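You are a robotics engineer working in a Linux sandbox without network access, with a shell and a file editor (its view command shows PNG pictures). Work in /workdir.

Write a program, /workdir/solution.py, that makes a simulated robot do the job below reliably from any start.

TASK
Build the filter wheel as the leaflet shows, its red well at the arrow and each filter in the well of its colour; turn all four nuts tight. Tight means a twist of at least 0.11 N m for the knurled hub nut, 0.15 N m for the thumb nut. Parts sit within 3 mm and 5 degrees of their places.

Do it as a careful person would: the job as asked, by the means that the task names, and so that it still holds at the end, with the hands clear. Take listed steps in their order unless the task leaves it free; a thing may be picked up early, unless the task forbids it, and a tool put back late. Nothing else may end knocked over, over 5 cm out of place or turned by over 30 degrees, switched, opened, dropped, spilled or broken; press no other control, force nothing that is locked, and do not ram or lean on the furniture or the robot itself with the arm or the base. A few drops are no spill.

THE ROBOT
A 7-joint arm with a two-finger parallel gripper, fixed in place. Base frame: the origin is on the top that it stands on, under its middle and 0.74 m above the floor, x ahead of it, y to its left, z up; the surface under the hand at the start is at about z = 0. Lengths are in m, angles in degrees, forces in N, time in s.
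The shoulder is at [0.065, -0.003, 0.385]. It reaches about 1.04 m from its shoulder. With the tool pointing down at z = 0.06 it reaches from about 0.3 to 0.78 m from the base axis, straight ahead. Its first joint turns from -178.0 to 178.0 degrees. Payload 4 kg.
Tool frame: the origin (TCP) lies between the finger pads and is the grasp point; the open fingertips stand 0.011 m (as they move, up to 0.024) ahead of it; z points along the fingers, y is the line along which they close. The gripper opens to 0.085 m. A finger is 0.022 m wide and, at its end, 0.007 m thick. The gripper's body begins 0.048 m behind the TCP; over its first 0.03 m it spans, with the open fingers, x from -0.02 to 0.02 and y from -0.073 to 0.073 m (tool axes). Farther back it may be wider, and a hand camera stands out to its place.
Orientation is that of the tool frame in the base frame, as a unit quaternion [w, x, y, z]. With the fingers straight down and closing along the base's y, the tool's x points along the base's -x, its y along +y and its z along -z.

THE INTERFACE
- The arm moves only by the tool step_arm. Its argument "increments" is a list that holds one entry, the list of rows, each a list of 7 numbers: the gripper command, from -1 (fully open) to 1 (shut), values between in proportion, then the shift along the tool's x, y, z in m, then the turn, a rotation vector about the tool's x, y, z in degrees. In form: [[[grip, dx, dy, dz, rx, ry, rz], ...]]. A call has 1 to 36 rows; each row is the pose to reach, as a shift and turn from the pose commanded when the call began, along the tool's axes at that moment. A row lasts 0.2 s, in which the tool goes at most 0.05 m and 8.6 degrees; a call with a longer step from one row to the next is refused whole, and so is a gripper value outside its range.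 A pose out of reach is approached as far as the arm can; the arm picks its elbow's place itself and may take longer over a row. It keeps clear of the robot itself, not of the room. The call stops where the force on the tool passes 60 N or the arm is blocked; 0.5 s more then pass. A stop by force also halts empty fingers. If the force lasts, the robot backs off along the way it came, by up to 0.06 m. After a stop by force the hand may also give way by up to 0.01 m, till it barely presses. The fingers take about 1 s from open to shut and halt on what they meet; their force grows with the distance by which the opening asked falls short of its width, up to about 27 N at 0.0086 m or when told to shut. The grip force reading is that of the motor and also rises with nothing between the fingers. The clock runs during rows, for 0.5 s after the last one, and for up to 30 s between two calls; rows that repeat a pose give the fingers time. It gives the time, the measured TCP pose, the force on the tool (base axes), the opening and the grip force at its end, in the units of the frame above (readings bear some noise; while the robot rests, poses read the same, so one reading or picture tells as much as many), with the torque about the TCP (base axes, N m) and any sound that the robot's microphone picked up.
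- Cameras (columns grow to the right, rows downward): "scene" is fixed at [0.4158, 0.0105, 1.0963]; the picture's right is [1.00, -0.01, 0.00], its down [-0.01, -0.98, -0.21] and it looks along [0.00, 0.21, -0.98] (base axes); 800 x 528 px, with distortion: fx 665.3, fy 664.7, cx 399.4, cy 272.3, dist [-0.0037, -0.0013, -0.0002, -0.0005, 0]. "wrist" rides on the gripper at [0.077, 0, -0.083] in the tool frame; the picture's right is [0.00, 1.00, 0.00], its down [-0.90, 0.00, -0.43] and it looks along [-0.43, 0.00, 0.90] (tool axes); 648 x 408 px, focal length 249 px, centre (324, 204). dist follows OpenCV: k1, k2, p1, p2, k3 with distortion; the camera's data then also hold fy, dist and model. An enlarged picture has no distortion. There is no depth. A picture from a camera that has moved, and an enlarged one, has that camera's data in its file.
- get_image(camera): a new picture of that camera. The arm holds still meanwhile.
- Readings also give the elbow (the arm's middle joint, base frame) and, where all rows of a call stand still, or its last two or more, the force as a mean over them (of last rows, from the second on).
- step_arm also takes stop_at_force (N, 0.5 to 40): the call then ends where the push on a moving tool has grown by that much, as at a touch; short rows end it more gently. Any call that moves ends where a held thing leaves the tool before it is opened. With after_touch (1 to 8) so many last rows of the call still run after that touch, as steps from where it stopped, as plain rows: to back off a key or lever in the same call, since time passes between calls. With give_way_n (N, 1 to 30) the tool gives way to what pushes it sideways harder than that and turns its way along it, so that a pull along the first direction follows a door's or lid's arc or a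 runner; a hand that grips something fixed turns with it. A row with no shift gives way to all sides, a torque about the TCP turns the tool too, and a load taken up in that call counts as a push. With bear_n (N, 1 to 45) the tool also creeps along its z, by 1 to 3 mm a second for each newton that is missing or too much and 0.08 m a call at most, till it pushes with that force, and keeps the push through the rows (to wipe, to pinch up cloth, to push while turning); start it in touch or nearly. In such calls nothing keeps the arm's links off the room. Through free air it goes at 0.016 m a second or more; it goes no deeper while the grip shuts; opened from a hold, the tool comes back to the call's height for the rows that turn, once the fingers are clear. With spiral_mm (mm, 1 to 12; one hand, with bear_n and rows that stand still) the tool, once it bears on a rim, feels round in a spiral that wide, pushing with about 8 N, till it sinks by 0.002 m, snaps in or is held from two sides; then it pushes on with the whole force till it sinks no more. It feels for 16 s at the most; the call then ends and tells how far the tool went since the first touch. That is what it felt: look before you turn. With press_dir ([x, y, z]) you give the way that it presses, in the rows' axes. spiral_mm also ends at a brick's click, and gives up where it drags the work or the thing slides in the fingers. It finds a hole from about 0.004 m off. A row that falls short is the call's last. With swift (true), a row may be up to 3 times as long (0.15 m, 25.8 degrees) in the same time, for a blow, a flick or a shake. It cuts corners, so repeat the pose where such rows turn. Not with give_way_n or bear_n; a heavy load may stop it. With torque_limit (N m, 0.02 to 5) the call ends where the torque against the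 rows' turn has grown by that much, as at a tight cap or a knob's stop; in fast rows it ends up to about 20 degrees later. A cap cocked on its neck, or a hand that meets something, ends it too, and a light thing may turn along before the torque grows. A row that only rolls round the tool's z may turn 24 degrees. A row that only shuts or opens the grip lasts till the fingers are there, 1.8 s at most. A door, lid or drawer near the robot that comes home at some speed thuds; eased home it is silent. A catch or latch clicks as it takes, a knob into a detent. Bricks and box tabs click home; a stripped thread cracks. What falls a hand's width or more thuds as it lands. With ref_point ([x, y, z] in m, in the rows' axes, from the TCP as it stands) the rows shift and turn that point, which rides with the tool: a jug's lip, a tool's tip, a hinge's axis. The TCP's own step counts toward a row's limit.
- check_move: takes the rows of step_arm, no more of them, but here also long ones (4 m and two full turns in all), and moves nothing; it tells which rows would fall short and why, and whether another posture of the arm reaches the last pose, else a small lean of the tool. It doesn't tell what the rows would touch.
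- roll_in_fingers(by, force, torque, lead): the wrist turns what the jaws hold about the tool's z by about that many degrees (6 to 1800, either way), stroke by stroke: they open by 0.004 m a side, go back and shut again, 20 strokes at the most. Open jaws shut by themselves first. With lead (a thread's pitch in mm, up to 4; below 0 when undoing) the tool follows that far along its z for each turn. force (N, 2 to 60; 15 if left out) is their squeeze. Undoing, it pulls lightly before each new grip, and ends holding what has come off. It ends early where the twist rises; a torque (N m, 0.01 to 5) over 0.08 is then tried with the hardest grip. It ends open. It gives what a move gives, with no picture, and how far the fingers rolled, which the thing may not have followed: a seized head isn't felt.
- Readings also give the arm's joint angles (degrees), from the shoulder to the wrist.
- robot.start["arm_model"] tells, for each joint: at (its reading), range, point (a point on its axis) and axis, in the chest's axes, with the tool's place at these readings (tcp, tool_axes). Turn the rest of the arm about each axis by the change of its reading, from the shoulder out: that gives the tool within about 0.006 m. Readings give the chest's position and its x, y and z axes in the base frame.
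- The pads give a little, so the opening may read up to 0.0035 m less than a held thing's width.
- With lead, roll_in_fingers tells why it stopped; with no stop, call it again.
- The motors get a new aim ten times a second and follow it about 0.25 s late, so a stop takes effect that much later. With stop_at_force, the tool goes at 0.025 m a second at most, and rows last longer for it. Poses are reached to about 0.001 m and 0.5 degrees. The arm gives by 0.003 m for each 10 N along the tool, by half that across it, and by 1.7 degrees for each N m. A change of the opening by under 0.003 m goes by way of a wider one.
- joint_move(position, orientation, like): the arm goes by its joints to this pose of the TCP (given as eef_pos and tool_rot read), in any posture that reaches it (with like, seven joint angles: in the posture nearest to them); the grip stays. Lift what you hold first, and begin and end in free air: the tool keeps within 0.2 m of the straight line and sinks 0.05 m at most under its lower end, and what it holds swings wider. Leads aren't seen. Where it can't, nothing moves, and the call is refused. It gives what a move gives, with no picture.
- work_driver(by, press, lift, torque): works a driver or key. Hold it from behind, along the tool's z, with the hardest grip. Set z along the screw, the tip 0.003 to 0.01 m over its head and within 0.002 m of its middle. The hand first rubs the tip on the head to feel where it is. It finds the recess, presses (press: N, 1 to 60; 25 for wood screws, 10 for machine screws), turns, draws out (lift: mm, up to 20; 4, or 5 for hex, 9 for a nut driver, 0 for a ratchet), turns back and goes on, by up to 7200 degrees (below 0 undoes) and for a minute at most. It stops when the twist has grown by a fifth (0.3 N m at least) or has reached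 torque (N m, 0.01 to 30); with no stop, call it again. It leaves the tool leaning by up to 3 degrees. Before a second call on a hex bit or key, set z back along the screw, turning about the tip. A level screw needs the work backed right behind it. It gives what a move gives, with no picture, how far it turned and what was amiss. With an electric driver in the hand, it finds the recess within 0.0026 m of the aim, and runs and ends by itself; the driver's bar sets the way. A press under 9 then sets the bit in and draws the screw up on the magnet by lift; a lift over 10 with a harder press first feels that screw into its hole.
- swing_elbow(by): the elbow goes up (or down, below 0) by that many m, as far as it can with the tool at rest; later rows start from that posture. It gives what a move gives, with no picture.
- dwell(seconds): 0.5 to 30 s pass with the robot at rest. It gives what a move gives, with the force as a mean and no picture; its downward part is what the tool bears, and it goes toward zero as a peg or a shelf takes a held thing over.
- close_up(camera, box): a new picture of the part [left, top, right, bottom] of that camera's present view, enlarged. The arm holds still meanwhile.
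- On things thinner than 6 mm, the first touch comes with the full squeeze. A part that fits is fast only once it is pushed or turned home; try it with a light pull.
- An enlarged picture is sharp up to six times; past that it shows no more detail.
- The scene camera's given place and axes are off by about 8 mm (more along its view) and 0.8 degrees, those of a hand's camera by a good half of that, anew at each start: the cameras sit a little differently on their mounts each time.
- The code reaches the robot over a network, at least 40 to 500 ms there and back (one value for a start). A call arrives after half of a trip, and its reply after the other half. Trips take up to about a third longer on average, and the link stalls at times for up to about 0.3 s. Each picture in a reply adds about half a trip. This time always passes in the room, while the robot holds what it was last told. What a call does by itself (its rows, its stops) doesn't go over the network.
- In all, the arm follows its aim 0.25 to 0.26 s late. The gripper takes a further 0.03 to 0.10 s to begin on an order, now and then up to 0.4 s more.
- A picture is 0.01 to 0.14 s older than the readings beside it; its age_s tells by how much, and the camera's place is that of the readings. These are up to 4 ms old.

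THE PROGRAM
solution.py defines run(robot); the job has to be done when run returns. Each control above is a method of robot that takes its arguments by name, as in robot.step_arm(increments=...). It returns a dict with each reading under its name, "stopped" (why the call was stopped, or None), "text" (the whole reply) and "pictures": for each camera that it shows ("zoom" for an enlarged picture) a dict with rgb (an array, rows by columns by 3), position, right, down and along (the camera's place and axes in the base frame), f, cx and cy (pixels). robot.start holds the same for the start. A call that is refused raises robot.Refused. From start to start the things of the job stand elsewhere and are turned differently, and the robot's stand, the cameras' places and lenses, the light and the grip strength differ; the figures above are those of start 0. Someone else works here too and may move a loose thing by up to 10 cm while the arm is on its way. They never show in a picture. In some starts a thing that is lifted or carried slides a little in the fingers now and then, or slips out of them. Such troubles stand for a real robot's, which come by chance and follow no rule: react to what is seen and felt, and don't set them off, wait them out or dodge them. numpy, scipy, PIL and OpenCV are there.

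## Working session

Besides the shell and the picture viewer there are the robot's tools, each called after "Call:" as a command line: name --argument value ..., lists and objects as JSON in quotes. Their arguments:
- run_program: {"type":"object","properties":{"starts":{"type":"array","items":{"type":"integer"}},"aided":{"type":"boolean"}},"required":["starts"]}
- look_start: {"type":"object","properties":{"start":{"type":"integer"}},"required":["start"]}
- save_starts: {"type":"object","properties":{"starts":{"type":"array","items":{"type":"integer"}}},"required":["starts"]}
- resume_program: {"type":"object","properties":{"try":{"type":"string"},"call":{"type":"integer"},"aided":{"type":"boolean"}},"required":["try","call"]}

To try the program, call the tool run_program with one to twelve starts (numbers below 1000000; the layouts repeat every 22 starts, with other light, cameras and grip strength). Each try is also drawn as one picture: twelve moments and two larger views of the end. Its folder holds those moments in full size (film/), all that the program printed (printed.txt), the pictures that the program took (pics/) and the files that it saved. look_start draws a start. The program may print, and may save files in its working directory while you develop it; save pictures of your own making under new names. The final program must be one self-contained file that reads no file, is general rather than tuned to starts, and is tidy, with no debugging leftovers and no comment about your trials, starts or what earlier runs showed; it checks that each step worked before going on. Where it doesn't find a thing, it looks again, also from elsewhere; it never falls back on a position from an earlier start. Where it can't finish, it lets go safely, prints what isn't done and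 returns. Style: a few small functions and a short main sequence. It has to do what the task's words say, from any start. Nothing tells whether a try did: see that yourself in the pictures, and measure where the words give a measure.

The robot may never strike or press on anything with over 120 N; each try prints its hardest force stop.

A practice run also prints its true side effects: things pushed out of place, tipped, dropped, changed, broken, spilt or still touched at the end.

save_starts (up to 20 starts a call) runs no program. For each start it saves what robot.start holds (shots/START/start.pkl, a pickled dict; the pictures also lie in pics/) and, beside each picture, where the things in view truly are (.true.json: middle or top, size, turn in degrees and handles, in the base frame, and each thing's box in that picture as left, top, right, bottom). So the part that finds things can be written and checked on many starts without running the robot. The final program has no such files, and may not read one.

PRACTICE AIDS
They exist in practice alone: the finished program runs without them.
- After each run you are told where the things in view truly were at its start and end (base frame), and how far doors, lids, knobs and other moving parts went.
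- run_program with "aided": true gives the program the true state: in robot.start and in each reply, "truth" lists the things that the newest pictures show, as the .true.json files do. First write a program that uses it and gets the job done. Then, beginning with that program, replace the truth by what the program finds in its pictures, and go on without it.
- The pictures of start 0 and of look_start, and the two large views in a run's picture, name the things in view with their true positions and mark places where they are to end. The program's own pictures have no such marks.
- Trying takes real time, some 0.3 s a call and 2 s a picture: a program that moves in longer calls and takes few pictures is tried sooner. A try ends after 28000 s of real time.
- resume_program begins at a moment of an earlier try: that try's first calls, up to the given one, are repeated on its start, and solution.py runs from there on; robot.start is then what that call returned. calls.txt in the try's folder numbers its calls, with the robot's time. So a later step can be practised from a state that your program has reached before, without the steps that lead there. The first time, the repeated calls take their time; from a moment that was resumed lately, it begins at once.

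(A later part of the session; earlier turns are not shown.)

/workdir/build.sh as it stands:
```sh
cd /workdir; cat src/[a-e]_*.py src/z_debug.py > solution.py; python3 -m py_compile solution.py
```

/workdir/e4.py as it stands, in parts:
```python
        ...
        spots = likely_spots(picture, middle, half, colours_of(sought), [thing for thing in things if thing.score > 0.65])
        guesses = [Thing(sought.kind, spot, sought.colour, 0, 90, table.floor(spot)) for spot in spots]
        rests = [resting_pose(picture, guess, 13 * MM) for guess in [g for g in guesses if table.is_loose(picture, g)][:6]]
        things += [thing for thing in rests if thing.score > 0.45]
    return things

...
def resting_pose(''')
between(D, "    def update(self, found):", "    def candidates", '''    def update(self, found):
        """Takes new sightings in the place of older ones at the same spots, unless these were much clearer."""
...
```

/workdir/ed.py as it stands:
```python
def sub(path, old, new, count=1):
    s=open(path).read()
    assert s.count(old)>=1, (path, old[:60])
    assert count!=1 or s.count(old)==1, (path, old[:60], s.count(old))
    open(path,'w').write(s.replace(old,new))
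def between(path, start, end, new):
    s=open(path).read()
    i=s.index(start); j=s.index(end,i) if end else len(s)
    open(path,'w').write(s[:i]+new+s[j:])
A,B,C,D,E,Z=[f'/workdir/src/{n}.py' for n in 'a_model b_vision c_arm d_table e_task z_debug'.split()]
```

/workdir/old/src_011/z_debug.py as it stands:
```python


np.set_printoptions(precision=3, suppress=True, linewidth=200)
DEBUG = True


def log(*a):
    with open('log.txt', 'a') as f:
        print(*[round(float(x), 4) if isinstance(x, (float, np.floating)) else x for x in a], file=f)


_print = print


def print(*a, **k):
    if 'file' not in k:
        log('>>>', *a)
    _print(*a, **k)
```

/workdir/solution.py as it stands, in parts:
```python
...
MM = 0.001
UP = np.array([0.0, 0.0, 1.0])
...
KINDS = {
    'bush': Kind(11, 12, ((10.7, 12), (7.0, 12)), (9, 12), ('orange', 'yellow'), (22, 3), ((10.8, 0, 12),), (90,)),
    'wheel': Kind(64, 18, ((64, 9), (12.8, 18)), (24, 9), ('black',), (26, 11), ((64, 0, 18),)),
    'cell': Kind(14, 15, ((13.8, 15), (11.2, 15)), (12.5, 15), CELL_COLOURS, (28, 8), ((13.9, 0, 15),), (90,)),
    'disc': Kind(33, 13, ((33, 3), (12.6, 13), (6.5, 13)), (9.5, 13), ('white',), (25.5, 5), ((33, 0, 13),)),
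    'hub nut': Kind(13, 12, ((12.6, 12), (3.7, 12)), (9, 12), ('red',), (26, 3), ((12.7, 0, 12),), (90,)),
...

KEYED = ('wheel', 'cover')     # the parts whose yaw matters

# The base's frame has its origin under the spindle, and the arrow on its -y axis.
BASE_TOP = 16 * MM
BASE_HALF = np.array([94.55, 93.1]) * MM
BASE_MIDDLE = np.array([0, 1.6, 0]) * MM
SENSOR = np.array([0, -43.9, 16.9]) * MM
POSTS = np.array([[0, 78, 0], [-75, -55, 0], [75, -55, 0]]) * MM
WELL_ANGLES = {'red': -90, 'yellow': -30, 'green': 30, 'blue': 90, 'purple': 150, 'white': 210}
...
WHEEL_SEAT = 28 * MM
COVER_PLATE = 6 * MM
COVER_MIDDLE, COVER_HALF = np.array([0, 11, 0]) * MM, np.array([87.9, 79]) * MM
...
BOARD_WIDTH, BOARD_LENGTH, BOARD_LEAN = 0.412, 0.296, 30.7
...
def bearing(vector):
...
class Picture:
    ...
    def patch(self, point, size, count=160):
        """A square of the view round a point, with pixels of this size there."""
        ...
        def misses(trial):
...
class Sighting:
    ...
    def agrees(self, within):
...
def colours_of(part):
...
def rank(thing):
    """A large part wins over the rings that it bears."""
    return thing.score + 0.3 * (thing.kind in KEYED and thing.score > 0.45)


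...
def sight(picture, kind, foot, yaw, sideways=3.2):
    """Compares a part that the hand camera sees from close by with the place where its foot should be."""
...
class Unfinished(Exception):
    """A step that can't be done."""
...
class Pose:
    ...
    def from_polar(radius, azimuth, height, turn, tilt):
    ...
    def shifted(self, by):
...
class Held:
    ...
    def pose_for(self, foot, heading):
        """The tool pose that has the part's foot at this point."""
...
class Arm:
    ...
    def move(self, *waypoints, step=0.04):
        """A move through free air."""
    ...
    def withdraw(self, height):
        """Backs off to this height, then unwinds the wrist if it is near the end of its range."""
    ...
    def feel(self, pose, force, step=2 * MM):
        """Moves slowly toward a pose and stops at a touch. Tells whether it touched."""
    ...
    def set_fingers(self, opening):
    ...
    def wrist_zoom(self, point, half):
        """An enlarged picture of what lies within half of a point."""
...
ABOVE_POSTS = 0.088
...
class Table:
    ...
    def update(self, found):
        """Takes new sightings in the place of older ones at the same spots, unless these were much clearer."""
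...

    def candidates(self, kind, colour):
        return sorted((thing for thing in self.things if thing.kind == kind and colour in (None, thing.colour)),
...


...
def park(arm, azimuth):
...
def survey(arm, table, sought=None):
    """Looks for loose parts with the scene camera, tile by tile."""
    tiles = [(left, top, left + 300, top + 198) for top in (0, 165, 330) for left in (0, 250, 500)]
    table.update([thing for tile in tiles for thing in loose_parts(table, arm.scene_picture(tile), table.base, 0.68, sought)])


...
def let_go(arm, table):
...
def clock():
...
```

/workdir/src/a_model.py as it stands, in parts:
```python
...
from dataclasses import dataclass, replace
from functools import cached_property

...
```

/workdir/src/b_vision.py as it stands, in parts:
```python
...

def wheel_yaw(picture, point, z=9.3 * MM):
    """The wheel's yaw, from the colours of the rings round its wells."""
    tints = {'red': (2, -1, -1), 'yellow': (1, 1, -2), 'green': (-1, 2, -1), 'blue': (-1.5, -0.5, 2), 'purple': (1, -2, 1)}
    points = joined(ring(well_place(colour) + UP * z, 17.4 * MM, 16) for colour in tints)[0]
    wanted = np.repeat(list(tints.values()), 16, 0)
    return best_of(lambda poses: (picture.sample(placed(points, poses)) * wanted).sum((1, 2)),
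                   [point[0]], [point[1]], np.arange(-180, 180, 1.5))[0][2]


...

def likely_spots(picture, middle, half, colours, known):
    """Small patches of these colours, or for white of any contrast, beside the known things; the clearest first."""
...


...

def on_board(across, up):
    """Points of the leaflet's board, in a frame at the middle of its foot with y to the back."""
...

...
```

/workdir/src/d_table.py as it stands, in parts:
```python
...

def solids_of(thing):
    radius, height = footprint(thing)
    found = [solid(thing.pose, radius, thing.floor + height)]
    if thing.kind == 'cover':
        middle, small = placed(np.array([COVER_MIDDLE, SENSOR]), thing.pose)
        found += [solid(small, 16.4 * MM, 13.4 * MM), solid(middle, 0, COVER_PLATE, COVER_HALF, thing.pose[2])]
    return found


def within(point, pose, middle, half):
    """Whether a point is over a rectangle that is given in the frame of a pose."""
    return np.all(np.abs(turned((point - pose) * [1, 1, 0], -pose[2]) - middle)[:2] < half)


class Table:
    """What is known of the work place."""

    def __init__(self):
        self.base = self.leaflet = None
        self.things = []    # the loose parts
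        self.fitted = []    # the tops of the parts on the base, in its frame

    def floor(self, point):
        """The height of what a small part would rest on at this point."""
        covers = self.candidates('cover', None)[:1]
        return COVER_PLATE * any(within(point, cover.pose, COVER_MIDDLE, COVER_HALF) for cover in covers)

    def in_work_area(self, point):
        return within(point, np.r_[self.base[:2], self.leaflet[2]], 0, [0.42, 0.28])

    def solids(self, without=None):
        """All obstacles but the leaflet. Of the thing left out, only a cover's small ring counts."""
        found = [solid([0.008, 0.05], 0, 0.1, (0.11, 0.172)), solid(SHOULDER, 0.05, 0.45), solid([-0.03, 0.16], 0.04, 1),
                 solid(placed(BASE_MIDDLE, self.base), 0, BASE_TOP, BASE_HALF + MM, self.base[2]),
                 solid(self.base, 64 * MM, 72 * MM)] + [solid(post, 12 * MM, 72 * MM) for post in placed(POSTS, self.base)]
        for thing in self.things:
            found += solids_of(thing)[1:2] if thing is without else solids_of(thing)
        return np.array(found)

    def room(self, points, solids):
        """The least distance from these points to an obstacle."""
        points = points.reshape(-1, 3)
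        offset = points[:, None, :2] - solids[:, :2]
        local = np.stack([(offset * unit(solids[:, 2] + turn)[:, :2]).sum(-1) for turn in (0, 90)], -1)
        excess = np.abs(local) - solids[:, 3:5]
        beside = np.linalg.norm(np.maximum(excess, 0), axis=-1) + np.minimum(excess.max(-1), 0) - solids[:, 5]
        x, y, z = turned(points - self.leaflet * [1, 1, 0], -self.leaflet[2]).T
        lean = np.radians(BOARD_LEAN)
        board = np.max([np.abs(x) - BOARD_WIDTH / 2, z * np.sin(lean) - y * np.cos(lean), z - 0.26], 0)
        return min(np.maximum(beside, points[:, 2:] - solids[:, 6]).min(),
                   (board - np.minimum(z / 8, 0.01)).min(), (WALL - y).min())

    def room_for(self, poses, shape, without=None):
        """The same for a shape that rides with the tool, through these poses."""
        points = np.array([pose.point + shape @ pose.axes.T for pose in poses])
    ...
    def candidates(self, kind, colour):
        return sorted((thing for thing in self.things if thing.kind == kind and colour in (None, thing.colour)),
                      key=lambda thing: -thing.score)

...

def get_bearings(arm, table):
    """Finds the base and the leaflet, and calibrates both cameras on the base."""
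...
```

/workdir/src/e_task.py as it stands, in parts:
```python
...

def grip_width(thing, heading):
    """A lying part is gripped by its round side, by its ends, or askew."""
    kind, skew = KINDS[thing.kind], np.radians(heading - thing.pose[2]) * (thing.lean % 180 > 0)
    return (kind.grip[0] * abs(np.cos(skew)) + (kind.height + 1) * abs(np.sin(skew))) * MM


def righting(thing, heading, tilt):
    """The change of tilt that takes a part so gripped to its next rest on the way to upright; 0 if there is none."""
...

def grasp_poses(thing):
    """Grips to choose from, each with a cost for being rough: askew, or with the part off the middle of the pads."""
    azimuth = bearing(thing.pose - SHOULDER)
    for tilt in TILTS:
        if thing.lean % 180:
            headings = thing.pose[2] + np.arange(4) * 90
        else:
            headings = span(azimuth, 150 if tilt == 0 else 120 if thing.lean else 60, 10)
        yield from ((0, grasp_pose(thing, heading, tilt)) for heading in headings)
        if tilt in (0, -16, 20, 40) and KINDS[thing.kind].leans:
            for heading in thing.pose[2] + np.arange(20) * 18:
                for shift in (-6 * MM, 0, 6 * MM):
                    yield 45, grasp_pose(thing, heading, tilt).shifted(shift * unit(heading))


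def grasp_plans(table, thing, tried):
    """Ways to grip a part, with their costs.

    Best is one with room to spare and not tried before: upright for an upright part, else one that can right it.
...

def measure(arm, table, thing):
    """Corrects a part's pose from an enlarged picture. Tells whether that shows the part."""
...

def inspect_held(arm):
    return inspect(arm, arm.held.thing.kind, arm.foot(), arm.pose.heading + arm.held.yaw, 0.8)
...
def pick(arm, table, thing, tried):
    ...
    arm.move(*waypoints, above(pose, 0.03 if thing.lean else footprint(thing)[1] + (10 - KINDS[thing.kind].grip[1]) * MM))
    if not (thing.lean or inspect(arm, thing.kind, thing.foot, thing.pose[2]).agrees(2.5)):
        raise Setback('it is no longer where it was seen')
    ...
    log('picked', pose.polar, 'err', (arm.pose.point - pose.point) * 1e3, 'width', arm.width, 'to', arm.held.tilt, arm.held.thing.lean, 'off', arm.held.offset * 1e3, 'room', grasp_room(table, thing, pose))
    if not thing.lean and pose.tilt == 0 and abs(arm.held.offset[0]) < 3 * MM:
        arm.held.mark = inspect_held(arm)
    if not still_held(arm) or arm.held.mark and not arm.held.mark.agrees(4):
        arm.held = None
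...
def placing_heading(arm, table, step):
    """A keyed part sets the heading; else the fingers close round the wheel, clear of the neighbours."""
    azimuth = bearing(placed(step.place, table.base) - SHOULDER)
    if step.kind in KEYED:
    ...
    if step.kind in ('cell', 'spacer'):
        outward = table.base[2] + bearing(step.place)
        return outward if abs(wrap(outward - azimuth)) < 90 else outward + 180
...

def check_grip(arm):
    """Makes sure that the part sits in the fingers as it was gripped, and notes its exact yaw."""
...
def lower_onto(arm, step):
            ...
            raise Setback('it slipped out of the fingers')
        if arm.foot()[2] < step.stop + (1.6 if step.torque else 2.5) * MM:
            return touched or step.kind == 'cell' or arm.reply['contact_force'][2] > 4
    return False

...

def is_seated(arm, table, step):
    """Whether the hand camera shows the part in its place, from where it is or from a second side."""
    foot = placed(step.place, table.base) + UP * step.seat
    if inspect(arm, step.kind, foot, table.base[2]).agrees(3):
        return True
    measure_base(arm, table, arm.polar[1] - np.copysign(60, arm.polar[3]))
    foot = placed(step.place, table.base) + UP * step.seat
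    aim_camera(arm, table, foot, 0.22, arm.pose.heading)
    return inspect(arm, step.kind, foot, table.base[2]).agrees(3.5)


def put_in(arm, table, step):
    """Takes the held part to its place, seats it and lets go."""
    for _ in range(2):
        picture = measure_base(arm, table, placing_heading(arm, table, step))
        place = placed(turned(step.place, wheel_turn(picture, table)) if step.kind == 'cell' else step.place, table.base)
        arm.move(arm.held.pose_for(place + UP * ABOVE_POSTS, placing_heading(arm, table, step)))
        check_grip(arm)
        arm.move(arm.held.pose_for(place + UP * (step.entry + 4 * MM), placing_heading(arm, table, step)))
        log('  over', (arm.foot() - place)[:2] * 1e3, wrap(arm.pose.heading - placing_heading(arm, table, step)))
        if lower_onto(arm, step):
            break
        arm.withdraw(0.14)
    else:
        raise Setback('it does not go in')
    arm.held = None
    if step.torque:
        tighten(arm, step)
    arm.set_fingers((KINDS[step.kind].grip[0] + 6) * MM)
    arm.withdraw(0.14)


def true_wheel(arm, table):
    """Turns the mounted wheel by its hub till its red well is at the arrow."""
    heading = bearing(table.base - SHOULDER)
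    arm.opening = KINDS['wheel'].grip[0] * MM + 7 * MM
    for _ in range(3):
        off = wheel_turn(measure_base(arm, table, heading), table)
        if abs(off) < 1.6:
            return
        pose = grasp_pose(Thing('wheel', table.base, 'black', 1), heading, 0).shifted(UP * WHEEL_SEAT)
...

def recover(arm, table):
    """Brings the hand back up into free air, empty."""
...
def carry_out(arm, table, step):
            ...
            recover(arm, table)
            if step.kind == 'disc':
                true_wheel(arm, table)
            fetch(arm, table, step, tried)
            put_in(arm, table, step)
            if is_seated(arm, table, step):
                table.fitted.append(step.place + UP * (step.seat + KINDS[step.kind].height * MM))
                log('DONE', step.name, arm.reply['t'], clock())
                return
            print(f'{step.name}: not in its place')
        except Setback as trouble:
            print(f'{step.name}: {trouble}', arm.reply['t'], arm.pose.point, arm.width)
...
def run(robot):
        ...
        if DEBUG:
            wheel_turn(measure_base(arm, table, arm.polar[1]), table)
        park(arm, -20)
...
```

```bash
cd /workdir && cat > e2.py <<'E'
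from ed import *
# --- vision
sub(B,'''def likely_spots(''','''def shows_lead_in(picture, nut):
    """Whether the hub nut has its underside up, where the bore's chamfer is wider."""
    def rim(radius):
        return best_of(lambda poses: picture.edge_score(*edges_at(ring(nut.floor * UP + 12 * MM * UP, radius * MM), poses)),
                       span(nut.pose[0], 0.8 * MM, 0.05 * MM), span(nut.pose[1], 0.8 * MM, 0.05 * MM), [0])[1]
    return rim(4.42) > rim(3.92)


def likely_spots(''')
sub(B,"def wheel_yaw(picture, point, z=9.3 * MM):\n    \"\"\"The wheel's yaw, from the colours of the rings round its wells.\"\"\"","def wheel_yaw(picture, foot):\n    \"\"\"The wheel's yaw, from the colours of the rings round its wells.\"\"\"")
sub(B,"ring(well_place(colour) + UP * z, 17.4 * MM, 16) for colour in tints)[0]","ring(well_place(colour) + UP * (foot[2] + 9.3 * MM), 17.4 * MM, 16) for colour in tints)[0]")
sub(B,"[point[0]], [point[1]], np.arange(-180, 180, 1.5))[0][2]","[foot[0]], [foot[1]], np.arange(-180, 180, 1.5))[0][2]")

# --- table
between(D,"def solids_of","def within",'''def solids_of(thing):
    if thing.lean:
        radius, height = footprint(thing)
        return [solid(thing.pose, radius, thing.floor + height)]
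    found = [solid(thing.pose, radius * MM, thing.floor + top * MM) for radius, _, top in KINDS[thing.kind].body]
    if thing.kind == 'cover':
        middle, small = placed(np.array([COVER_MIDDLE, SENSOR]), thing.pose)
        found += [solid(small, 16.4 * MM, thing.floor + 13.4 * MM),
                  solid(middle, 0, thing.floor + COVER_PLATE, COVER_HALF, thing.pose[2])]
    return found


def beside(points, solids):
    """How far each point is from each solid, seen from above."""
    offset = points.reshape(-1, 1, 3)[..., :2] - solids[:, :2]
    local = np.stack([(offset * unit(solids[:, 2] + turn)[:, :2]).sum(-1) for turn in (0, 90)], -1)
    excess = np.abs(local) - solids[:, 3:5]
    return np.linalg.norm(np.maximum(excess, 0), axis=-1) + np.minimum(excess.max(-1), 0) - solids[:, 5]


ROBOT = np.array([solid([0.008, 0.05], 0, 0.1, (0.11, 0.172)), solid(SHOULDER, 0.05, 0.45), solid([-0.03, 0.16], 0.04, 1)])


''')
between(D,"class Table:","    def room_for",'''class Table:
    """What is known of the work place."""

    def __init__(self):
        self.base = self.leaflet = None
        self.wheel_turn = 0.0   # by which the mounted wheel's red well is off the arrow
        self.things = []        # the loose parts
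        self.fitted = []        # the steps done
        self.mirages = []       # sightings on which the fingers closed and found nothing

    def place(self, step):
        return placed(turned(step.place, self.wheel_turn * (step.kind == 'cell')), self.base)

    def model(self):
        """The parts on the base."""
        return [Thing(step.kind, self.place(step) + UP * self.base[2], step.colour, 1, 0, step.seat) for step in self.fitted]

    def on_base(self, point):
        return within(point, self.base, BASE_MIDDLE, BASE_HALF)

    def in_work_area(self, point, margin=0.0):
        return within(point, np.r_[self.base[:2], self.leaflet[2]], 0, np.array([0.42, 0.28]) + margin)

    def blocks(self, without=None):
        """The base and the parts. Of the thing left out, only a cover's small ring counts."""
        found = [solid(placed(BASE_MIDDLE, self.base), 0, BASE_TOP, BASE_HALF + MM, self.base[2]),
                 solid(self.base, 6.5 * MM, 69.3 * MM)] + [solid(post, 4.5 * MM, 68 * MM) for post in placed(POSTS, self.base)]
        for thing in self.things + self.model():
            found += solids_of(thing) if thing is not without else solids_of(thing)[1:2] * (thing.kind == 'cover')
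        return np.array(found)

    def solids(self, gripping=None):
        """All obstacles but the leaflet. Except to grip a thing, the hand keeps out of the space that the model will fill."""
        space = [solid(self.base, 64 * MM, 72 * MM)] + [solid(post, 12 * MM, 72 * MM) for post in placed(POSTS, self.base)]
        return np.concatenate([ROBOT, self.blocks(gripping)] + [space] * (gripping is None))

    def floors(self, points):
        """The height of the highest broad surface at each point."""
        broad = np.array([block for block in self.blocks() if block[3] + block[5] > 0.03])
        return ((beside(points, broad) < 0) * broad[:, 6]).max(1)

    def room(self, points, solids):
        """The least distance from these points to an obstacle."""
        points = points.reshape(-1, 3)
        x, y, z = turned(points - self.leaflet * [1, 1, 0], -self.leaflet[2]).T
        lean = np.radians(BOARD_LEAN)
        board = np.max([np.abs(x) - BOARD_WIDTH / 2, z * np.sin(lean) - y * np.cos(lean), z - 0.26], 0)
        return min(np.maximum(beside(points, solids), points[:, 2:] - solids[:, 6]).min(),
                   (board - np.minimum(z / 8, 0.01)).min(), (WALL - y).min())

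''')
between(D,"    def room_for","    def update",'''    def room_for(self, poses, shape, gripping=None):
        """The same for a shape that rides with the tool, through these poses."""
        points = np.array([pose.point + shape @ pose.axes.T for pose in poses])
        return self.room(points, self.solids(gripping)) if points[..., 2].min() > 0 else -1.0

    def is_loose(self, picture, thing):
        """False for what only looks like a part on the table: a drawing on the leaflet, a bit of the model or of the robot."""
        top = picture.project(thing.foot + UP * footprint(thing)[1])
        return self.in_work_area(thing.pose, 0.12) and not (
            self.on_base(thing.pose) or behind_board(picture, self.leaflet, thing.pose) or beside(thing.foot, ROBOT).min() < 0
            or any(apart(picture.on_level(top, part.floor + footprint(part)[1]), part.pose) < 0.012 for part in self.model()))

''')
sub(D,'''        return sorted((thing for thing in self.things if thing.kind == kind and colour in (None, thing.colour)),
                      key=lambda thing: -thing.score)''','''        return sorted((thing for thing in self.things if thing.kind == kind and colour in (None, thing.colour)
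                       and not any(apart(thing.pose, other.pose) < 0.006 for other in self.mirages)), key=lambda thing: -thing.score)''')
sub(D,'''        guesses = [Thing(sought.kind, spot, sought.colour, 0, 90, table.floor(spot)) for spot in spots]
        rests = [resting_pose(picture, guess, 13 * MM) for guess in [g for g in guesses if table.is_loose(picture, g)][:6]]
        things += [thing for thing in rests if thing.score > 0.45]
''','''        guesses = [Thing(sought.kind, spot, sought.colour, 0, 90, floor) for spot, floor in zip(spots, table.floors(spots))]
        guesses = [guess for guess in guesses if table.is_loose(picture, guess)][:6]
        tumbled = [resting_pose([picture], guess, rests(guess.kind), around(13)) for guess in guesses]
        things += [thing for thing in tumbled if thing.score > 0.45]
''')
sub(D,'''def get_bearings(''','''def other_side(arm):
    """A heading well away from the present one, within the wrist's range."""
    return arm.polar[1] + arm.polar[3] - np.copysign(140, arm.polar[3])


def measure_base(arm, table, heading):
    """Looks at the base from over its spindle, and updates its pose and the wheel's turn."""
    for height in (0.15, 0.24, 0.3):
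        travel(arm, table, Pose(table.base * [1, 1, 0] + UP * height, heading))
        picture = arm.wrist_picture(BASE_VIEW)
        pose = refine_base(picture, table.base)
        if pose is None:
            rough = find_base(picture, table.base, 0.3, table.base[2])
            pose = None if rough is None else refine_base(picture, rough)
        if pose is not None:
            moved, table.base = apart(pose, table.base), pose
            if moved < 0.01:
                break
    else:
        raise Setback('the base is not where it was')
    if any(step.kind == 'wheel' for step in table.fitted):
        table.wheel_turn = wheel_turn(picture, table.base)


def search_model(arm, table, sought):
    """Looks from two sides for a small part that has fallen on the model."""
    measure_base(arm, table, arm.pose.heading)
    pictures, found = [], []
    for _ in range(2):
        aim_camera(arm, table, table.base * [1, 1, 0] + UP * WHEEL_SEAT, 0.27, other_side(arm))
        pictures.append(arm.wrist_picture())
    for spot in placed(combinations(span(0, 0.08, 0.04), span(0, 0.08, 0.04), 0), table.base):
        guess, shifts = Thing(sought.kind, spot, sought.colour, 0, 90, table.floors(spot)[0]), around(24)
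        shifts[:, 2] = table.floors(spot + shifts) - guess.floor
        shifts = np.concatenate([shifts + UP * height * MM for height in range(-8, 13, 2)])
        for twin in (part for part in table.model() if is_like(part, guess)):
            shifts = shifts[apart(spot + shifts, twin.pose) > 0.012]
        found.append(resting_pose(pictures, guess, sorted({45, *rests(sought.kind)}), shifts))
    found = distinct(thing for thing in found if thing.score > 0.45 and thing.floor > -2 * MM)
    log('  on the model', [(thing.foot.round(3), thing.lean, round(float(thing.score), 2)) for thing in found])
    table.things += found[:3]


def get_bearings(''')
sub(B,'''def on_board(''','''def wheel_turn(picture, base):
    """By how much the mounted wheel's red well is off the arrow."""
    wells = joined(ring(well_place(colour) + UP * (WHEEL_SEAT + 9.3 * MM), 19.3 * MM) for colour in WELL_ANGLES)
    rough = wheel_yaw(picture, base * [1, 1, 0] + UP * WHEEL_SEAT)
    pose, _ = best_of(lambda poses: picture.edge_score(*edges_at(wells, poses)), [base[0]], [base[1]], span(rough, 12, 0.25))
    log('  wheel', wrap(pose[2] - base[2]), _, wrap(rough - base[2]))
    return wrap(pose[2] - base[2])


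def on_board(''')
E
python3 e2.py && sh build.sh
```

```text
(no output)
```

```bash
cd /workdir && cat > e3.py <<'E'
from ed import *
sub(D,'''    def room(self, points, solids):''','''    def possible(self, thing, shifts):
        """Those of the shifts that keep a fallen part near what could bear it, and out of the fitted parts."""
        feet = thing.foot + shifts
        free = np.abs(feet[:, 2] - self.floors(feet) - 7 * MM) < 15 * MM
        for part in self.model():
            free &= (apart(feet, part.pose) > 0.012) | (feet[:, 2] > part.floor + footprint(part)[1] - 5 * MM)
        return shifts[free]

    def room(self, points, solids):''')
between(D,"    for spot in placed(combinations","    found = distinct",'''    for spot in placed(combinations(span(0, 0.08, 0.04), span(0, 0.08, 0.04), 0), table.base):
        guess = Thing(sought.kind, spot, sought.colour, 0, 90, table.floors(spot)[0] + 4 * MM)
        found.append(resting_pose(pictures, guess, {45, *rests(guess.kind)}, table.possible(guess, around(24, 30))))
''')
sub(D,"thing.score > 0.45 and thing.floor > -2 * MM)","thing.score > 0.45)")
sub(D,'''    if any(step.kind == 'wheel' for step in table.fitted):
        table.wheel_turn = wheel_turn(picture, table.base)
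''','''    table.wheel_turn = wheel_turn(picture, table.base)
''')
sub(D,'''    def candidates(self''','''    def forget_on_base(self, but=None):
        self.things = [thing for thing in self.things if thing is but or not self.on_base(thing.pose)]

    def candidates(self''')

between(E,"def grip_width","def righting",'''def grip_width(thing, heading):
    """A tumbled part is gripped by its round side, by its ends, or askew."""
    kind, endwise = KINDS[thing.kind], abs(thing.axes[:, 2] @ unit(heading + 90))
    return (kind.grip[0] * np.sqrt(max(1 - endwise ** 2, 0)) + (kind.height + 1) * endwise) * MM


''')
between(E,"def grasp_poses","def grasp_plans",'''def grasp_poses(thing):
    """Grips to choose from, each with a cost for being rough: askew, shallow, or with the part off the middle of the pads."""
    azimuth = bearing(thing.pose - SHOULDER)
    for tilt in TILTS:
        if thing.lean % 180:
            headings = thing.pose[2] + np.arange(4) * 90
        else:
            headings = span(azimuth, 150 if tilt == 0 else 120 if thing.lean or thing.floor else 60, 10)
        grips = [(0, grasp_pose(thing, heading, tilt)) for heading in headings]
        if tilt in (0, -16, 20, 40) and KINDS[thing.kind].leans:
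            grips += [(45, grasp_pose(thing, heading, tilt).shifted(shift * MM * unit(heading)))
                      for heading in thing.pose[2] + np.arange(20) * 18 for shift in (-6, 0, 6)]
        yield from grips
        if thing.floor:
            yield from ((roughness + 12, pose.shifted(3 * MM * UP)) for roughness, pose in grips)


''')
between(E,"def measure(","def inspect_held",'''def measure_aloft(arm, table, thing):
    """Corrects the pose of a small part that may rest on anything and lean any way, from two enlarged pictures."""
    pictures = [arm.wrist_zoom(thing.middle, 0.032)]
    aim_camera(arm, table, thing.middle, 0.19, other_side(arm))
    pictures.append(arm.wrist_zoom(thing.middle, 0.032))
    rest = resting_pose(pictures, thing, {15, 30, 45, 65, *rests(thing.kind)}, table.possible(thing, around(9, 20)))
    thing.pose, thing.lean, thing.floor = rest.pose, rest.lean, rest.floor * (rest.floor > 2.5 * MM)
    return rest.score > (0.45 if colours_of(thing) == ('white',) else 0.6)


def measure(arm, table, thing):
    """Corrects a part's pose from close by. Tells whether the pictures show the part."""
    small = bool(KINDS[thing.kind].leans)
    if small and table.floors(ring(thing.foot, footprint(thing)[0] + 2 * MM)[0]).any():
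        if not measure_aloft(arm, table, thing):
            return False
        if thing.floor or thing.lean % 180:
            return True
    picture = enlarged(arm, thing.kind, thing.foot)
    if small:
        rest = resting_pose([picture], thing, rests(thing.kind), around(9))
        thing.pose, thing.lean = rest.pose, rest.lean
        if thing.kind == 'hub nut' and not thing.lean and shows_lead_in(picture, thing):
            thing.lean = 180
        if thing.lean:
            return rest.score > 0.4
    seen = sight(picture, thing.kind, thing.foot, thing.pose[2])
    log('  sight', thing.kind, np.array([seen.ahead, seen.aside, seen.turn, seen.pitch]), seen.score)
    thing.pose = thing.pose + seen.change
    return seen.score > 0.3


def confirm(arm, table, guess):
    """Looks at a sighting from close by. Gives the part with its exact pose, or None if it isn't there."""
    plans = grasp_plans(table, guess, ())
    heading = min(plans, key=lambda plan: plan[0])[1][1].heading if plans else None
    try:
        aim_camera(arm, table, guess.foot + UP * footprint(guess)[1], 0.23 if guess.kind in KEYED else 0.19, heading)
    finally:
        table.things.remove(guess)
    seen = table.update([replace(guess)]) if guess.floor else glance(arm, table, guess.pose, 0.16, guess)
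    for thing in sorted(seen, key=lambda thing: apart(thing.pose, guess.pose)):
        if is_like(thing, guess) and apart(thing.pose, guess.pose) < 0.03:
            table.things.remove(thing)
            if measure(arm, table, thing):
                if thing.kind == 'hub nut' and thing.lean == 90 and abs(wrap(thing.pose[2] - guess.pose[2])) > 90:
                    thing.pose[2] += 180    # its ends look alike, so the top is where it was put
                log('located', thing.kind, thing.colour, (guess.pose - thing.pose) * [1e3, 1e3, 1], thing.pose * [1e3, 1e3, 1], thing.score, 'lean', thing.lean, 'floor', thing.floor, true_state(arm, thing))
                table.forget_on_base()
                table.things.append(thing)
                return thing
    log('NOT THERE', guess)
    return None


def looks(arm, table, sought):
    """Ever wider searches, one after each yield: round the hand, on the model, by the scene camera, patch by patch."""
    def look_at(patch):
        aim_camera(arm, table, patch, 0.34)
        glance(arm, table, patch, 0.24, sought)

    yield
    azimuth = bearing(table.base - SHOULDER)
    rows = ((0.3, (35, 70, 0, -35)), (0.14, (-20, 40)), (0.55, (-35, -12, 10, 35, 55)), (0.78, (10, -5, -25)))
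    patches = [partial(look_at, Pose.from_polar(radius, azimuth + side, 0, 0, 0).point) for radius, sides in rows for side in sides]
    overall = [partial(search_model, arm, table, sought)] * bool(KINDS[sought.kind].leans) + [partial(survey, arm, table, sought)]
    for search in [partial(look_at, arm.pose.point * [1, 1, 0])] + overall + patches + overall:
        log('SEARCH', search.func.__name__, search.args[0] if len(search.args) == 1 else '')
        try:
            search()
        except Setback:
            continue
        yield


def locate(arm, table, sought):
    """Finds a loose part and measures its pose from close by."""
    for _ in looks(arm, table, sought):
        for _ in range(4):
            for guess in table.candidates(sought.kind, sought.colour)[:1]:
                try:
                    thing = confirm(arm, table, guess)
                except Setback as trouble:
                    log('CANNOT LOOK', guess, trouble)
                    continue
                if thing:
                    return thing
    raise Unfinished('it is nowhere to be found')


''')
sub(A,"import cached_property","import cached_property, partial")
sub(D,'''    def forget_on_base(self, but=None):
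        self.things = [thing for thing in self.things if thing is but or not self.on_base(thing.pose)]
''','''    def forget_on_base(self):
        self.things = [thing for thing in self.things if not self.on_base(thing.pose)]
''')
sub(D,'''    """Looks for loose parts with the scene camera, tile by tile."""
''','''    """Looks for loose parts with the scene camera, tile by tile."""
    if sought:
        park(arm, -85)
''')
sub(E,"if not (thing.lean or inspect(arm,","if not (thing.lean or thing.floor or inspect(arm,")
sub(E,"if not thing.lean and pose.tilt == 0 and abs(","if not (thing.lean or thing.floor or pose.tilt) and abs(")
sub(E,'''    if not still_held(arm) or arm.held.mark and''','''    if arm.width < 3 * MM:
        table.mirages.append(thing)
    if not still_held(arm) or arm.held.mark and''')
between(E,"def measure_base","def check_grip","")
sub(E,"outward = table.base[2] + bearing(step.place)","outward = bearing(table.place(step) - table.base)")
sub(E,"azimuth = bearing(placed(step.place, table.base) - SHOULDER)","azimuth = bearing(table.place(step) - SHOULDER)")
sub(E,'''        if arm.foot()[2] < step.stop + (1.6 if step.torque else 2.5) * MM:
            return touched or step.kind == 'cell' or arm.reply['contact_force'][2] > 4
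''','''        gap = (arm.foot()[2] - step.stop) / MM
        if gap < (1.6 if step.torque else 2.5):
            return step.kind == 'cell' or (touched or arm.reply['contact_force'][2] > 4) and gap > (-3.5 if step.torque else -9)
''')
between(E,"def is_seated","def recover",'''def is_seated(arm, table, step):
    """Whether the hand camera shows the part in its place, from where it is or from a second side."""
    if inspect(arm, step.kind, table.place(step) + UP * step.seat, table.base[2]).agrees(3):
        return True
    measure_base(arm, table, other_side(arm))
    foot = table.place(step) + UP * step.seat
    aim_camera(arm, table, foot, 0.22, arm.pose.heading)
    return inspect(arm, step.kind, foot, table.base[2] + table.wheel_turn * (step.kind == 'wheel')).agrees(3.5)


def put_in(arm, table, step):
    """Takes the held part to its place, seats it and lets go."""
    for _ in range(2):
        measure_base(arm, table, placing_heading(arm, table, step))
        if step.kind in CLAMPS and abs(table.wheel_turn) > 2.4:
            raise Setback('the wheel has turned')
        arm.move(arm.held.pose_for(table.place(step) + UP * ABOVE_POSTS, placing_heading(arm, table, step)))
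        check_grip(arm)
        arm.move(arm.held.pose_for(table.place(step) + UP * (step.entry + 4 * MM), placing_heading(arm, table, step)))
        log('  over', (arm.foot() - table.place(step))[:2] * 1e3, wrap(arm.pose.heading - placing_heading(arm, table, step)))
        if lower_onto(arm, step):
            break
        arm.withdraw(0.14)
    else:
        raise Setback('it does not go in')
    arm.held = None
    if step.torque:
        tighten(arm, step)
    arm.set_fingers((KINDS[step.kind].grip[0] + 6) * MM)
    arm.withdraw(0.14)
    if not (step.torque or is_seated(arm, table, step)):
        raise Setback('it is not in its place')


def true_wheel(arm, table):
    """Turns the mounted wheel till its red well is at the arrow: by its hub, or by the red cell once the disc is on."""
    clamped = any(step.kind in CLAMPS for step in table.fitted)
    step = next(step for step in table.fitted if step.name == ('red cell' if clamped else 'wheel'))
    arm.opening = opening = (KINDS[step.kind].grip[0] + 6) * MM
    for _ in range(3):
        heading = placing_heading(arm, table, step) if clamped else bearing(table.base - SHOULDER)
        measure_base(arm, table, heading)
        if abs(table.wheel_turn) < 1.6:
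            return
        pose = grasp_pose(Thing(step.kind, table.place(step), step.colour, 1, 0, step.seat), heading, 0)
        spindle = table.base * [1, 1, 0]
        arm.move(above(pose, 0.06), above(pose, 0.02))
        if not arm.feel(pose, 5, 3 * MM):
            arm.set_fingers(0)
            for turn in np.linspace(0, -table.wheel_turn, 2 + int(abs(table.wheel_turn) // 10))[1:]:
                arm.move(Pose(spindle + turned(pose.point - spindle, turn), heading + turn), step=3 * MM)
            arm.set_fingers(opening)
        arm.withdraw(0.14)


''')
sub(E,'''            if step.kind == 'disc':
                true_wheel(arm, table)
            fetch(arm, table, step, tried)
            put_in(arm, table, step)
            if is_seated(arm, table, step):
                table.fitted.append(step.place + UP * (step.seat + KINDS[step.kind].height * MM))
                log('DONE', step.name, arm.reply['t'], clock())
                return
            print(f'{step.name}: not in its place')
''','''            if step.kind in (*CLAMPS, 'cover') and not any(table.on_base(thing.pose) for thing in table.things):
                true_wheel(arm, table)
            fetch(arm, table, step, tried)
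            put_in(arm, table, step)
            table.fitted.append(step)
            table.mirages.clear()
            log('DONE', step.name, arm.reply['t'], clock())
            return
''')
sub(E,"wheel_turn(measure_base(arm, table, arm.polar[1]), table)","measure_base(arm, table, arm.polar[1])")
sub(A,"KEYED = ('wheel', 'cover')     # the parts whose yaw matters\n","KEYED = ('wheel', 'cover')      # the parts whose yaw matters\nCLAMPS = ('disc', 'hub nut')    # those that go on only with the wheel's red well at the arrow\n")
E
python3 e3.py && sh build.sh && python3 -m pyflakes solution.py; sed -n '/^def run/,$p' src/e_task.py
```

```text
def run(robot):
    arm, table, steps = Arm(robot), Table(), leaflet_steps()
    try:
        get_bearings(arm, table)
        while steps:
            carry_out(arm, table, steps[0])
            steps.pop(0)
        print('The filter wheel is built.')
    except (Setback, Unfinished) as trouble:
        print(f'Stopped at the {steps[0].name}: {trouble}. Not done:', ', '.join(step.name for step in steps))
    try:
        recover(arm, table)
        if DEBUG:
            measure_base(arm, table, arm.polar[1])
        park(arm, -20)
    except Setback as trouble:
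        print(f'The hand could not be parked: {trouble}.')
python3.13: No module named pyflakes
```

```bash
cd /workdir && cat > e4.py <<'E'
from ed import *
sub(D,"and not any(apart(thing.pose, other.pose) < 0.006 for other in self.mirages)), key=lambda thing: -thing.score)","and sum(apart(thing.pose, other.pose) < 0.008 for other in self.misses) < 2), key=lambda thing: -thing.score)")
sub(D,"self.mirages = []       # sightings","self.misses = []        # sightings")
sub(E,"table.mirages.append","table.misses.append")
sub(E,"table.mirages.clear","table.misses.clear")
sub(D,"    measure_base(arm, table, arm.pose.heading)\n    pictures","    measure_base(arm, table, bearing(table.base - SHOULDER))\n    pictures")
sub(E,'''    raise Unfinished('it is nowhere to be found')''','''    if not table.misses:
        raise Unfinished('it is nowhere to be found')
    table.misses.clear()
    raise Setback('it was not found')''')
E
python3 e4.py; cat > drops2.py <<'E'


_put_in, _drops, _looks = put_in, {'rng': None}, looks
CHANCE = {'bush': 0.7, 'cell': 0.4, 'hub nut': 0.8, 'spacer': 0.5, 'thumb nut': 0.5}


def looks(arm, table, sought):
    for k, _ in enumerate(_looks(arm, table, sought)):
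        yield
        if k >= 3:
            return


def put_in(arm, table, step):
    if _drops['rng'] is None:
        _drops['rng'] = np.random.default_rng(int(abs(table.base[0]) * 1e7) % 100000)
    rng = _drops['rng']
    if _drops.get(id(step)) or rng.random() > CHANCE.get(step.kind, 0):
        _drops[id(step)] = 1
        return _put_in(arm, table, step)
    _drops[id(step)] = 1
    heading, how = placing_heading(arm, table, step), rng.random()
    if how < 0.4:
        pose = Pose(table.base * [1, 1, 0] + UP * 0.15 + rng.normal(0, 0.003, 3), heading, rng.uniform(-10, 10))
    elif how < 0.6:
        pose = arm.held.pose_for(table.place(step) + UP * ABOVE_POSTS + rng.normal(0, 0.003, 3) * [1, 1, 0], heading)
    else:
        pose = Pose(table.base * [1, 1, 0] + UP * 0.14 + rng.uniform(-0.085, 0.085, 3) * [1, 1, 0], heading, rng.uniform(-20, 20))
    travel(arm, table, pose)
    let_go(arm, table)
    arm.wrist_picture((0, 0, 648, 408))
    name = {'cell': 'filter cell'}.get(step.kind, step.kind)
    near = [(np.round(turned(np.array(t['centre']) - table.base * [1, 1, 0], -table.base[2]) * 1e3).tolist(), t['tilt']) for t in arm.reply.get('truth') or []
            if name in t['name'] and apart(t['centre'], table.base) < 0.16 and not any(apart(t['centre'], p.pose) < 0.004 and p.kind == step.kind and t['centre'][2] < p.floor + footprint(p)[1] for p in table.model())]
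    log('DROP', step.name, round(how, 2), near)
    raise Setback('TEST DROP')


_carry_out = carry_out


def carry_out(arm, table, step):
    try:
        _carry_out(arm, table, step)
    except Unfinished as trouble:
        print('SKIPPED', step.name, trouble)
        _drops['skipped'] = _drops.get('skipped', 0) + 1
        if step.kind not in ('cell', 'thumb nut') or _drops['skipped'] > 1:
            raise
        table.forget_on_base()
E
sh build.sh; cat drops2.py >> solution.py; python3 -m py_compile solution.py
```

```text
(no output)
```

Call:
run_program --starts '[232,233,234]' --aided true

```text
start 232: the program ran to its end; ended at 1740 s after 637 calls; force stops 0; side effects: none; picture: runs/022_start232/film.png
truly, at the start (base frame, m): wheel base middle [0.385, 0.296, 0.035], turned -1.0 degrees; bronze bush middle [0.221, 0.161, 0.006], turned 107.0 degrees; filter wheel middle [0.167, 0.389, 0.009], turned -75.0 degrees; filter cell middle [0.392, 0.438, 0.008], turned 131.0 degrees; filter cell middle [0.477, 0.105, 0.008], turned -144.0 degrees; filter cell middle [0.471, 0.459, 0.008], turned 28.0 degrees; filter cell middle [0.805, 0.244, 0.008], turned -128.0 degrees; filter cell middle [0.568, 0.173, 0.008], turned -173.0 degrees; filter cell middle [0.281, 0.443, 0.008], turned 23.0 degrees; clamp disc middle [-0.021, 0.445, 0.007], turned -147.0 degrees; spacer sleeve middle [-0.071, 0.349, 0.019], turned -81.0 degrees; spacer sleeve middle [0.22, 0.255, 0.019], turned -101.0 degrees; spacer sleeve middle [0.129, 0.504, 0.019], turned 170.0 degrees; wheel cover middle [0.617, 0.379, 0.009], turned 4.0 degrees; knurled hub nut middle [0.012, 0.327, 0.006], turned 28.0 degrees; thumb nut middle [0.539, 0.258,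 0.007], turned 136.0 degrees
truly, at the end (base frame, m): wheel base middle [0.385, 0.296, 0.035], turned -1.0 degrees; filter wheel middle [0.385, 0.294, 0.037], turned -1.0 degrees; filter cell middle [0.384, 0.25, 0.039], turned 167.0 degrees; filter cell middle [0.423, 0.271, 0.039], turned -162.0 degrees; filter cell middle [0.424, 0.316, 0.039], turned 177.0 degrees; filter cell middle [0.386, 0.338, 0.039], turned 7.0 degrees; filter cell middle [0.347, 0.317, 0.042], turned -7.0 degrees; filter cell middle [0.347, 0.273, 0.039], turned -6.0 degrees; clamp disc middle [0.385, 0.294, 0.053], turned 152.0 degrees; spacer sleeve middle [-0.174, 0.311, 0.007], turned -65.0 degrees; spacer sleeve middle [0.386, 0.372, 0.035], turned -110.0 degrees; spacer sleeve middle [0.31, 0.24, 0.035], turned -121.0 degrees; wheel cover middle [0.617, 0.379, 0.009], turned 4.0 degrees; knurled hub nut middle [0.385, 0.294, 0.066], turned -116.0 degrees; thumb nut middle [0.539, 0.258, 0.007], turned 136.0 degrees; thumb nut middle [0.69, 0.17, 0.007], turned 62.0 degrees
bush: TEST DROP 111.9 [0.366 0.241 0.141] 0.0306
green cell: TEST DROP 326.2 [0.35  0.232 0.139] 0.0365
yellow cell: TEST DROP 504.4 [0.387 0.294 0.157] 0.0369
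purple cell: TEST DROP 765.2 [0.346 0.314 0.119] 0.0375
SKIPPED purple cell it is nowhere to be found
blue cell: a move ended short (stopped in row 9: the held thing left the tool; the commanded pose is now the measured one) 933.5 [0.448 0.274 0.14 ] 0.0
hub nut: TEST DROP 1048.8 [0.386 0.293 0.146] 0.035
spacer: a move ended short (stopped in row 1: the held thing left the tool; the commanded pose is now the measured one) 1336.7 [-0.068  0.349  0.107] 0.0
spacer: TEST DROP 1426.2 [0.379 0.297 0.152] 0.0245
SKIPPED spacer it is nowhere to be found
Stopped at the spacer: it is nowhere to be found. Not done: spacer, cover, thumb nut, thumb nut, thumb nut

start 233: the program ran to its end; ended at 2114 s after 811 calls; force stops 0; side effects: none; picture: runs/022_start233/film.png
truly, at the start (base frame, m): wheel base middle [0.4, 0.301, 0.035], turned 1.0 degrees; bronze bush middle [0.448, 0.164, 0.006], turned 11.0 degrees; filter wheel middle [0.171, 0.336, 0.009], turned -90.0 degrees; filter cell middle [0.882, 0.44, 0.008], turned 44.0 degrees; filter cell middle [0.395, 0.453, 0.008], turned -19.0 degrees; filter cell middle [0.786, 0.194, 0.008], turned 151.0 degrees; filter cell middle [0.695, 0.195, 0.008], turned -176.0 degrees; filter cell middle [0.811, 0.258, 0.008], turned -87.0 degrees; filter cell middle [0.664, 0.08, 0.008], turned -139.0 degrees; clamp disc middle [0.264, 0.074, 0.007], turned 10.0 degrees; spacer sleeve middle [0.154, 0.471, 0.019], turned -153.0 degrees; spacer sleeve middle [0.068, 0.363, 0.019], turned -142.0 degrees; spacer sleeve middle [0.193, 0.501, 0.019], turned -139.0 degrees; wheel cover middle [0.621, 0.35, 0.009], turned -107.0 degrees; knurled hub nut middle [0.283, 0.157, 0.006], turned -105.0 degrees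; thumb nut middle [0.493, 0.14, 0.007], turned -132.0 degrees
truly, at the end (base frame, m): wheel base middle [0.4, 0.301, 0.035], turned 1.0 degrees; filter wheel middle [0.4, 0.299, 0.037], turned 1.0 degrees; filter cell middle [0.4, 0.256, 0.039], turned 134.0 degrees; filter cell middle [0.438, 0.278, 0.039], turned -102.0 degrees; filter cell middle [0.437, 0.321, 0.039], turned 166.0 degrees; filter cell middle [0.704, 0.197, 0.008], turned -176.0 degrees; filter cell middle [0.361, 0.321, 0.039], turned 116.0 degrees; filter cell middle [0.362, 0.277, 0.041], turned 94.0 degrees; clamp disc middle [0.264, 0.074, 0.007], turned 10.0 degrees; spacer sleeve middle [0.154, 0.471, 0.019], turned -153.0 degrees; spacer sleeve middle [0.068, 0.363, 0.019], turned -142.0 degrees; spacer sleeve middle [0.193, 0.501, 0.019], turned -139.0 degrees; wheel cover middle [0.655, 0.197, 0.019], turned -101.0 degrees; knurled hub nut middle [0.283, 0.157, 0.006], turned -105.0 degrees; thumb nut middle [0.493, 0.14, 0.007], turned -132.0 degrees; thumb nut middle [0.559, 0.102, 0.007], turned -64.0 degrees
bush: TEST DROP 82.9 [0.358 0.328 0.141] 0.031
red cell: TEST DROP 421.7 [0.333 0.315 0.141] 0.0369
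white cell: TEST DROP 617.7 [0.364 0.274 0.12 ] 0.0365
white cell: the fingers missed it 740.2 [0.401 0.301 0.074] 0.0116
white cell: the fingers missed it 801.0 [0.399 0.3   0.074] 0.0105
white cell: the fingers met something 941.8 [0.599 0.211 0.034] 0.0398
white cell: the fingers met something 1015.7 [0.587 0.216 0.034] 0.0398
white cell: the fingers met something 1053.8 [0.594 0.21  0.047] 0.0408
white cell: the fingers met something 1131.1 [0.586 0.21  0.033] 0.0405
white cell: the fingers met something 1227.2 [0.598 0.211 0.033] 0.0392
white cell: the fingers met something 1305.8 [0.589 0.217 0.033] 0.0401
white cell: the fingers met something 1352.0 [0.594 0.21  0.033] 0.0411
white cell: the arm finds no way to get there 1373.5 [0.63  0.205 0.116] 0.0847
white cell: the arm finds no way to get there 1438.5 [0.607 0.239 0.115] 0.0847
SKIPPED white cell it failed again and again
purple cell: TEST DROP 1505.8 [0.397 0.376 0.142] 0.0366
blue cell: the fingers met something 1687.8 [0.702 0.196 0.044] 0.0387
blue cell: the fingers met something 1725.1 [0.699 0.198 0.043] 0.0383
blue cell: the fingers met something 1765.2 [0.701 0.197 0.045] 0.0377
blue cell: the fingers met something 1801.5 [0.702 0.198 0.044] 0.0381
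blue cell: the fingers met something 1837.7 [0.702 0.196 0.044] 0.0385
blue cell: the fingers met something 1873.3 [0.703 0.196 0.043] 0.0386
blue cell: the fingers met something 1914.4 [0.703 0.197 0.044] 0.0385
blue cell: the fingers met something 1951.9 [0.703 0.197 0.045] 0.0385
blue cell: the fingers met something 1989.2 [0.701 0.198 0.044] 0.0377
blue cell: the fingers met something 2025.5 [0.704 0.196 0.044] 0.0379
blue cell: the fingers met something 2063.0 [0.704 0.197 0.043] 0.0385
blue cell: the fingers met something 2101.4 [0.704 0.197 0.044] 0.0384
SKIPPED blue cell it failed again and again
Stopped at the blue cell: it failed again and again. Not done: blue cell, disc, hub nut, spacer, spacer, spacer, cover, thumb nut, thumb nut, thumb nut

start 234: the program ran to its end; ended at 2021 s after 782 calls; force stops 0; side effects: none; picture: runs/022_start234/film.png
truly, at the start (base frame, m): wheel base middle [0.449, 0.307, 0.035], turned -1.0 degrees; bronze bush middle [0.629, 0.239, 0.006], turned 44.0 degrees; filter wheel middle [0.13, 0.338, 0.009], turned 116.0 degrees; filter cell middle [0.671, 0.177, 0.008], turned 161.0 degrees; filter cell middle [0.52, 0.442, 0.008], turned 29.0 degrees; filter cell middle [0.849, 0.087, 0.008], turned -174.0 degrees; filter cell middle [0.792, 0.199, 0.008], turned -106.0 degrees; filter cell middle [0.385, 0.153, 0.008], turned -26.0 degrees; filter cell middle [0.449, 0.111, 0.008], turned -93.0 degrees; clamp disc middle [0.11, 0.486, 0.007], turned -55.0 degrees; spacer sleeve middle [0.266, 0.208, 0.019], turned -89.0 degrees; spacer sleeve middle [0.327, 0.475, 0.019], turned 59.0 degrees; spacer sleeve middle [0.46, 0.441, 0.019], turned 62.0 degrees; wheel cover middle [0.669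, 0.394, 0.009], turned -10.0 degrees; knurled hub nut middle [0.333, 0.058, 0.006], turned 27.0 degrees; thumb nut middle [0.821, 0.491, 0.007], turned -113.0 degrees
truly, at the end (base frame, m): wheel base middle [0.449, 0.307, 0.035], turned -1.0 degrees; filter wheel middle [0.449, 0.305, 0.037], turned -1.0 degrees; filter cell middle [0.448, 0.262, 0.039], turned -126.0 degrees; filter cell middle [0.486, 0.283, 0.039], turned -45.0 degrees; filter cell middle [0.487, 0.326, 0.039], turned -163.0 degrees; filter cell middle [0.795, 0.199, 0.008], turned -106.0 degrees; filter cell middle [0.477, 0.136, 0.008], turned -115.0 degrees; filter cell middle [0.29, 0.317, 0.014], turned -125.0 degrees; clamp disc middle [0.11, 0.486, 0.007], turned -55.0 degrees; spacer sleeve middle [0.266, 0.208, 0.019], turned -89.0 degrees; spacer sleeve middle [0.325, 0.479, 0.019], turned 56.0 degrees; spacer sleeve middle [0.46, 0.441, 0.019], turned 62.0 degrees; wheel cover middle [0.727, 0.256, 0.018], turned -95.0 degrees; knurled hub nut middle [0.333, 0.058, 0.006], turned 27.0 degrees; thumb nut middle [0.821, 0.491, 0.007], turned -113.0 degrees; thumb nut middle [0.649, 0.041, 0.007], turned -8.0 degrees
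bush: TEST DROP 91.6 [0.454 0.304 0.147] 0.0307
white cell: TEST DROP 450.9 [0.415 0.287 0.121] 0.0371
white cell: the arm finds no way to get there 668.0 [0.659 0.377 0.115] 0.0852
white cell: the arm finds no way to get there 700.0 [0.676 0.369 0.114] 0.0852
white cell: the fingers missed it 763.8 [0.662 0.337 0.03 ] 0.0328
white cell: the fingers missed it 832.9 [0.658 0.341 0.039] 0.0
white cell: the fingers missed it 929.3 [0.677 0.249 0.043] 0.0
white cell: the fingers missed it 1009.9 [0.309 0.469 0.025] 0.0146
white cell: the fingers met something 1089.3 [0.668 0.243 0.034] 0.041
white cell: the fingers met something 1122.2 [0.675 0.248 0.048] 0.0406
white cell: the fingers met something 1164.4 [0.676 0.246 0.048] 0.0381
white cell: the fingers missed it 1210.4 [0.677 0.249 0.043] 0.0001
white cell: the fingers met something 1500.2 [0.303 0.309 0.046] 0.0385
SKIPPED white cell it failed again and again
purple cell: a move ended short (None) 1537.5 [0.444 0.285 0.143] 0.0271
purple cell: a move ended short (None) 1580.8 [0.463 0.27  0.137] 0.0279
purple cell: a move ended short (None) 1625.4 [0.463 0.27  0.138] 0.0271
purple cell: a move ended short (None) 1669.6 [0.462 0.269 0.138] 0.0272
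purple cell: a move ended short (None) 1714.4 [0.463 0.271 0.138] 0.0274
purple cell: a move ended short (None) 1759.1 [0.461 0.271 0.137] 0.027
purple cell: a move ended short (None) 1802.5 [0.461 0.27  0.138] 0.0276
purple cell: a move ended short (None) 1844.8 [0.461 0.271 0.138] 0.0275
purple cell: a move ended short (None) 1888.5 [0.462 0.27  0.137] 0.0272
purple cell: a move ended short (None) 1931.8 [0.462 0.27  0.137] 0.0272
purple cell: a move ended short (None) 1973.9 [0.463 0.27  0.137] 0.0269
purple cell: a move ended short (None) 2014.6 [0.462 0.27  0.137] 0.0267
SKIPPED purple cell it failed again and again
Stopped at the purple cell: it failed again and again. Not done: purple cell, blue cell, disc, hub nut, spacer, spacer, spacer, cover, thumb nut, thumb nut, thumb nut
The hand could not be parked: stopped in row 1: the held thing left the tool; the commanded pose is now the measured one.
```

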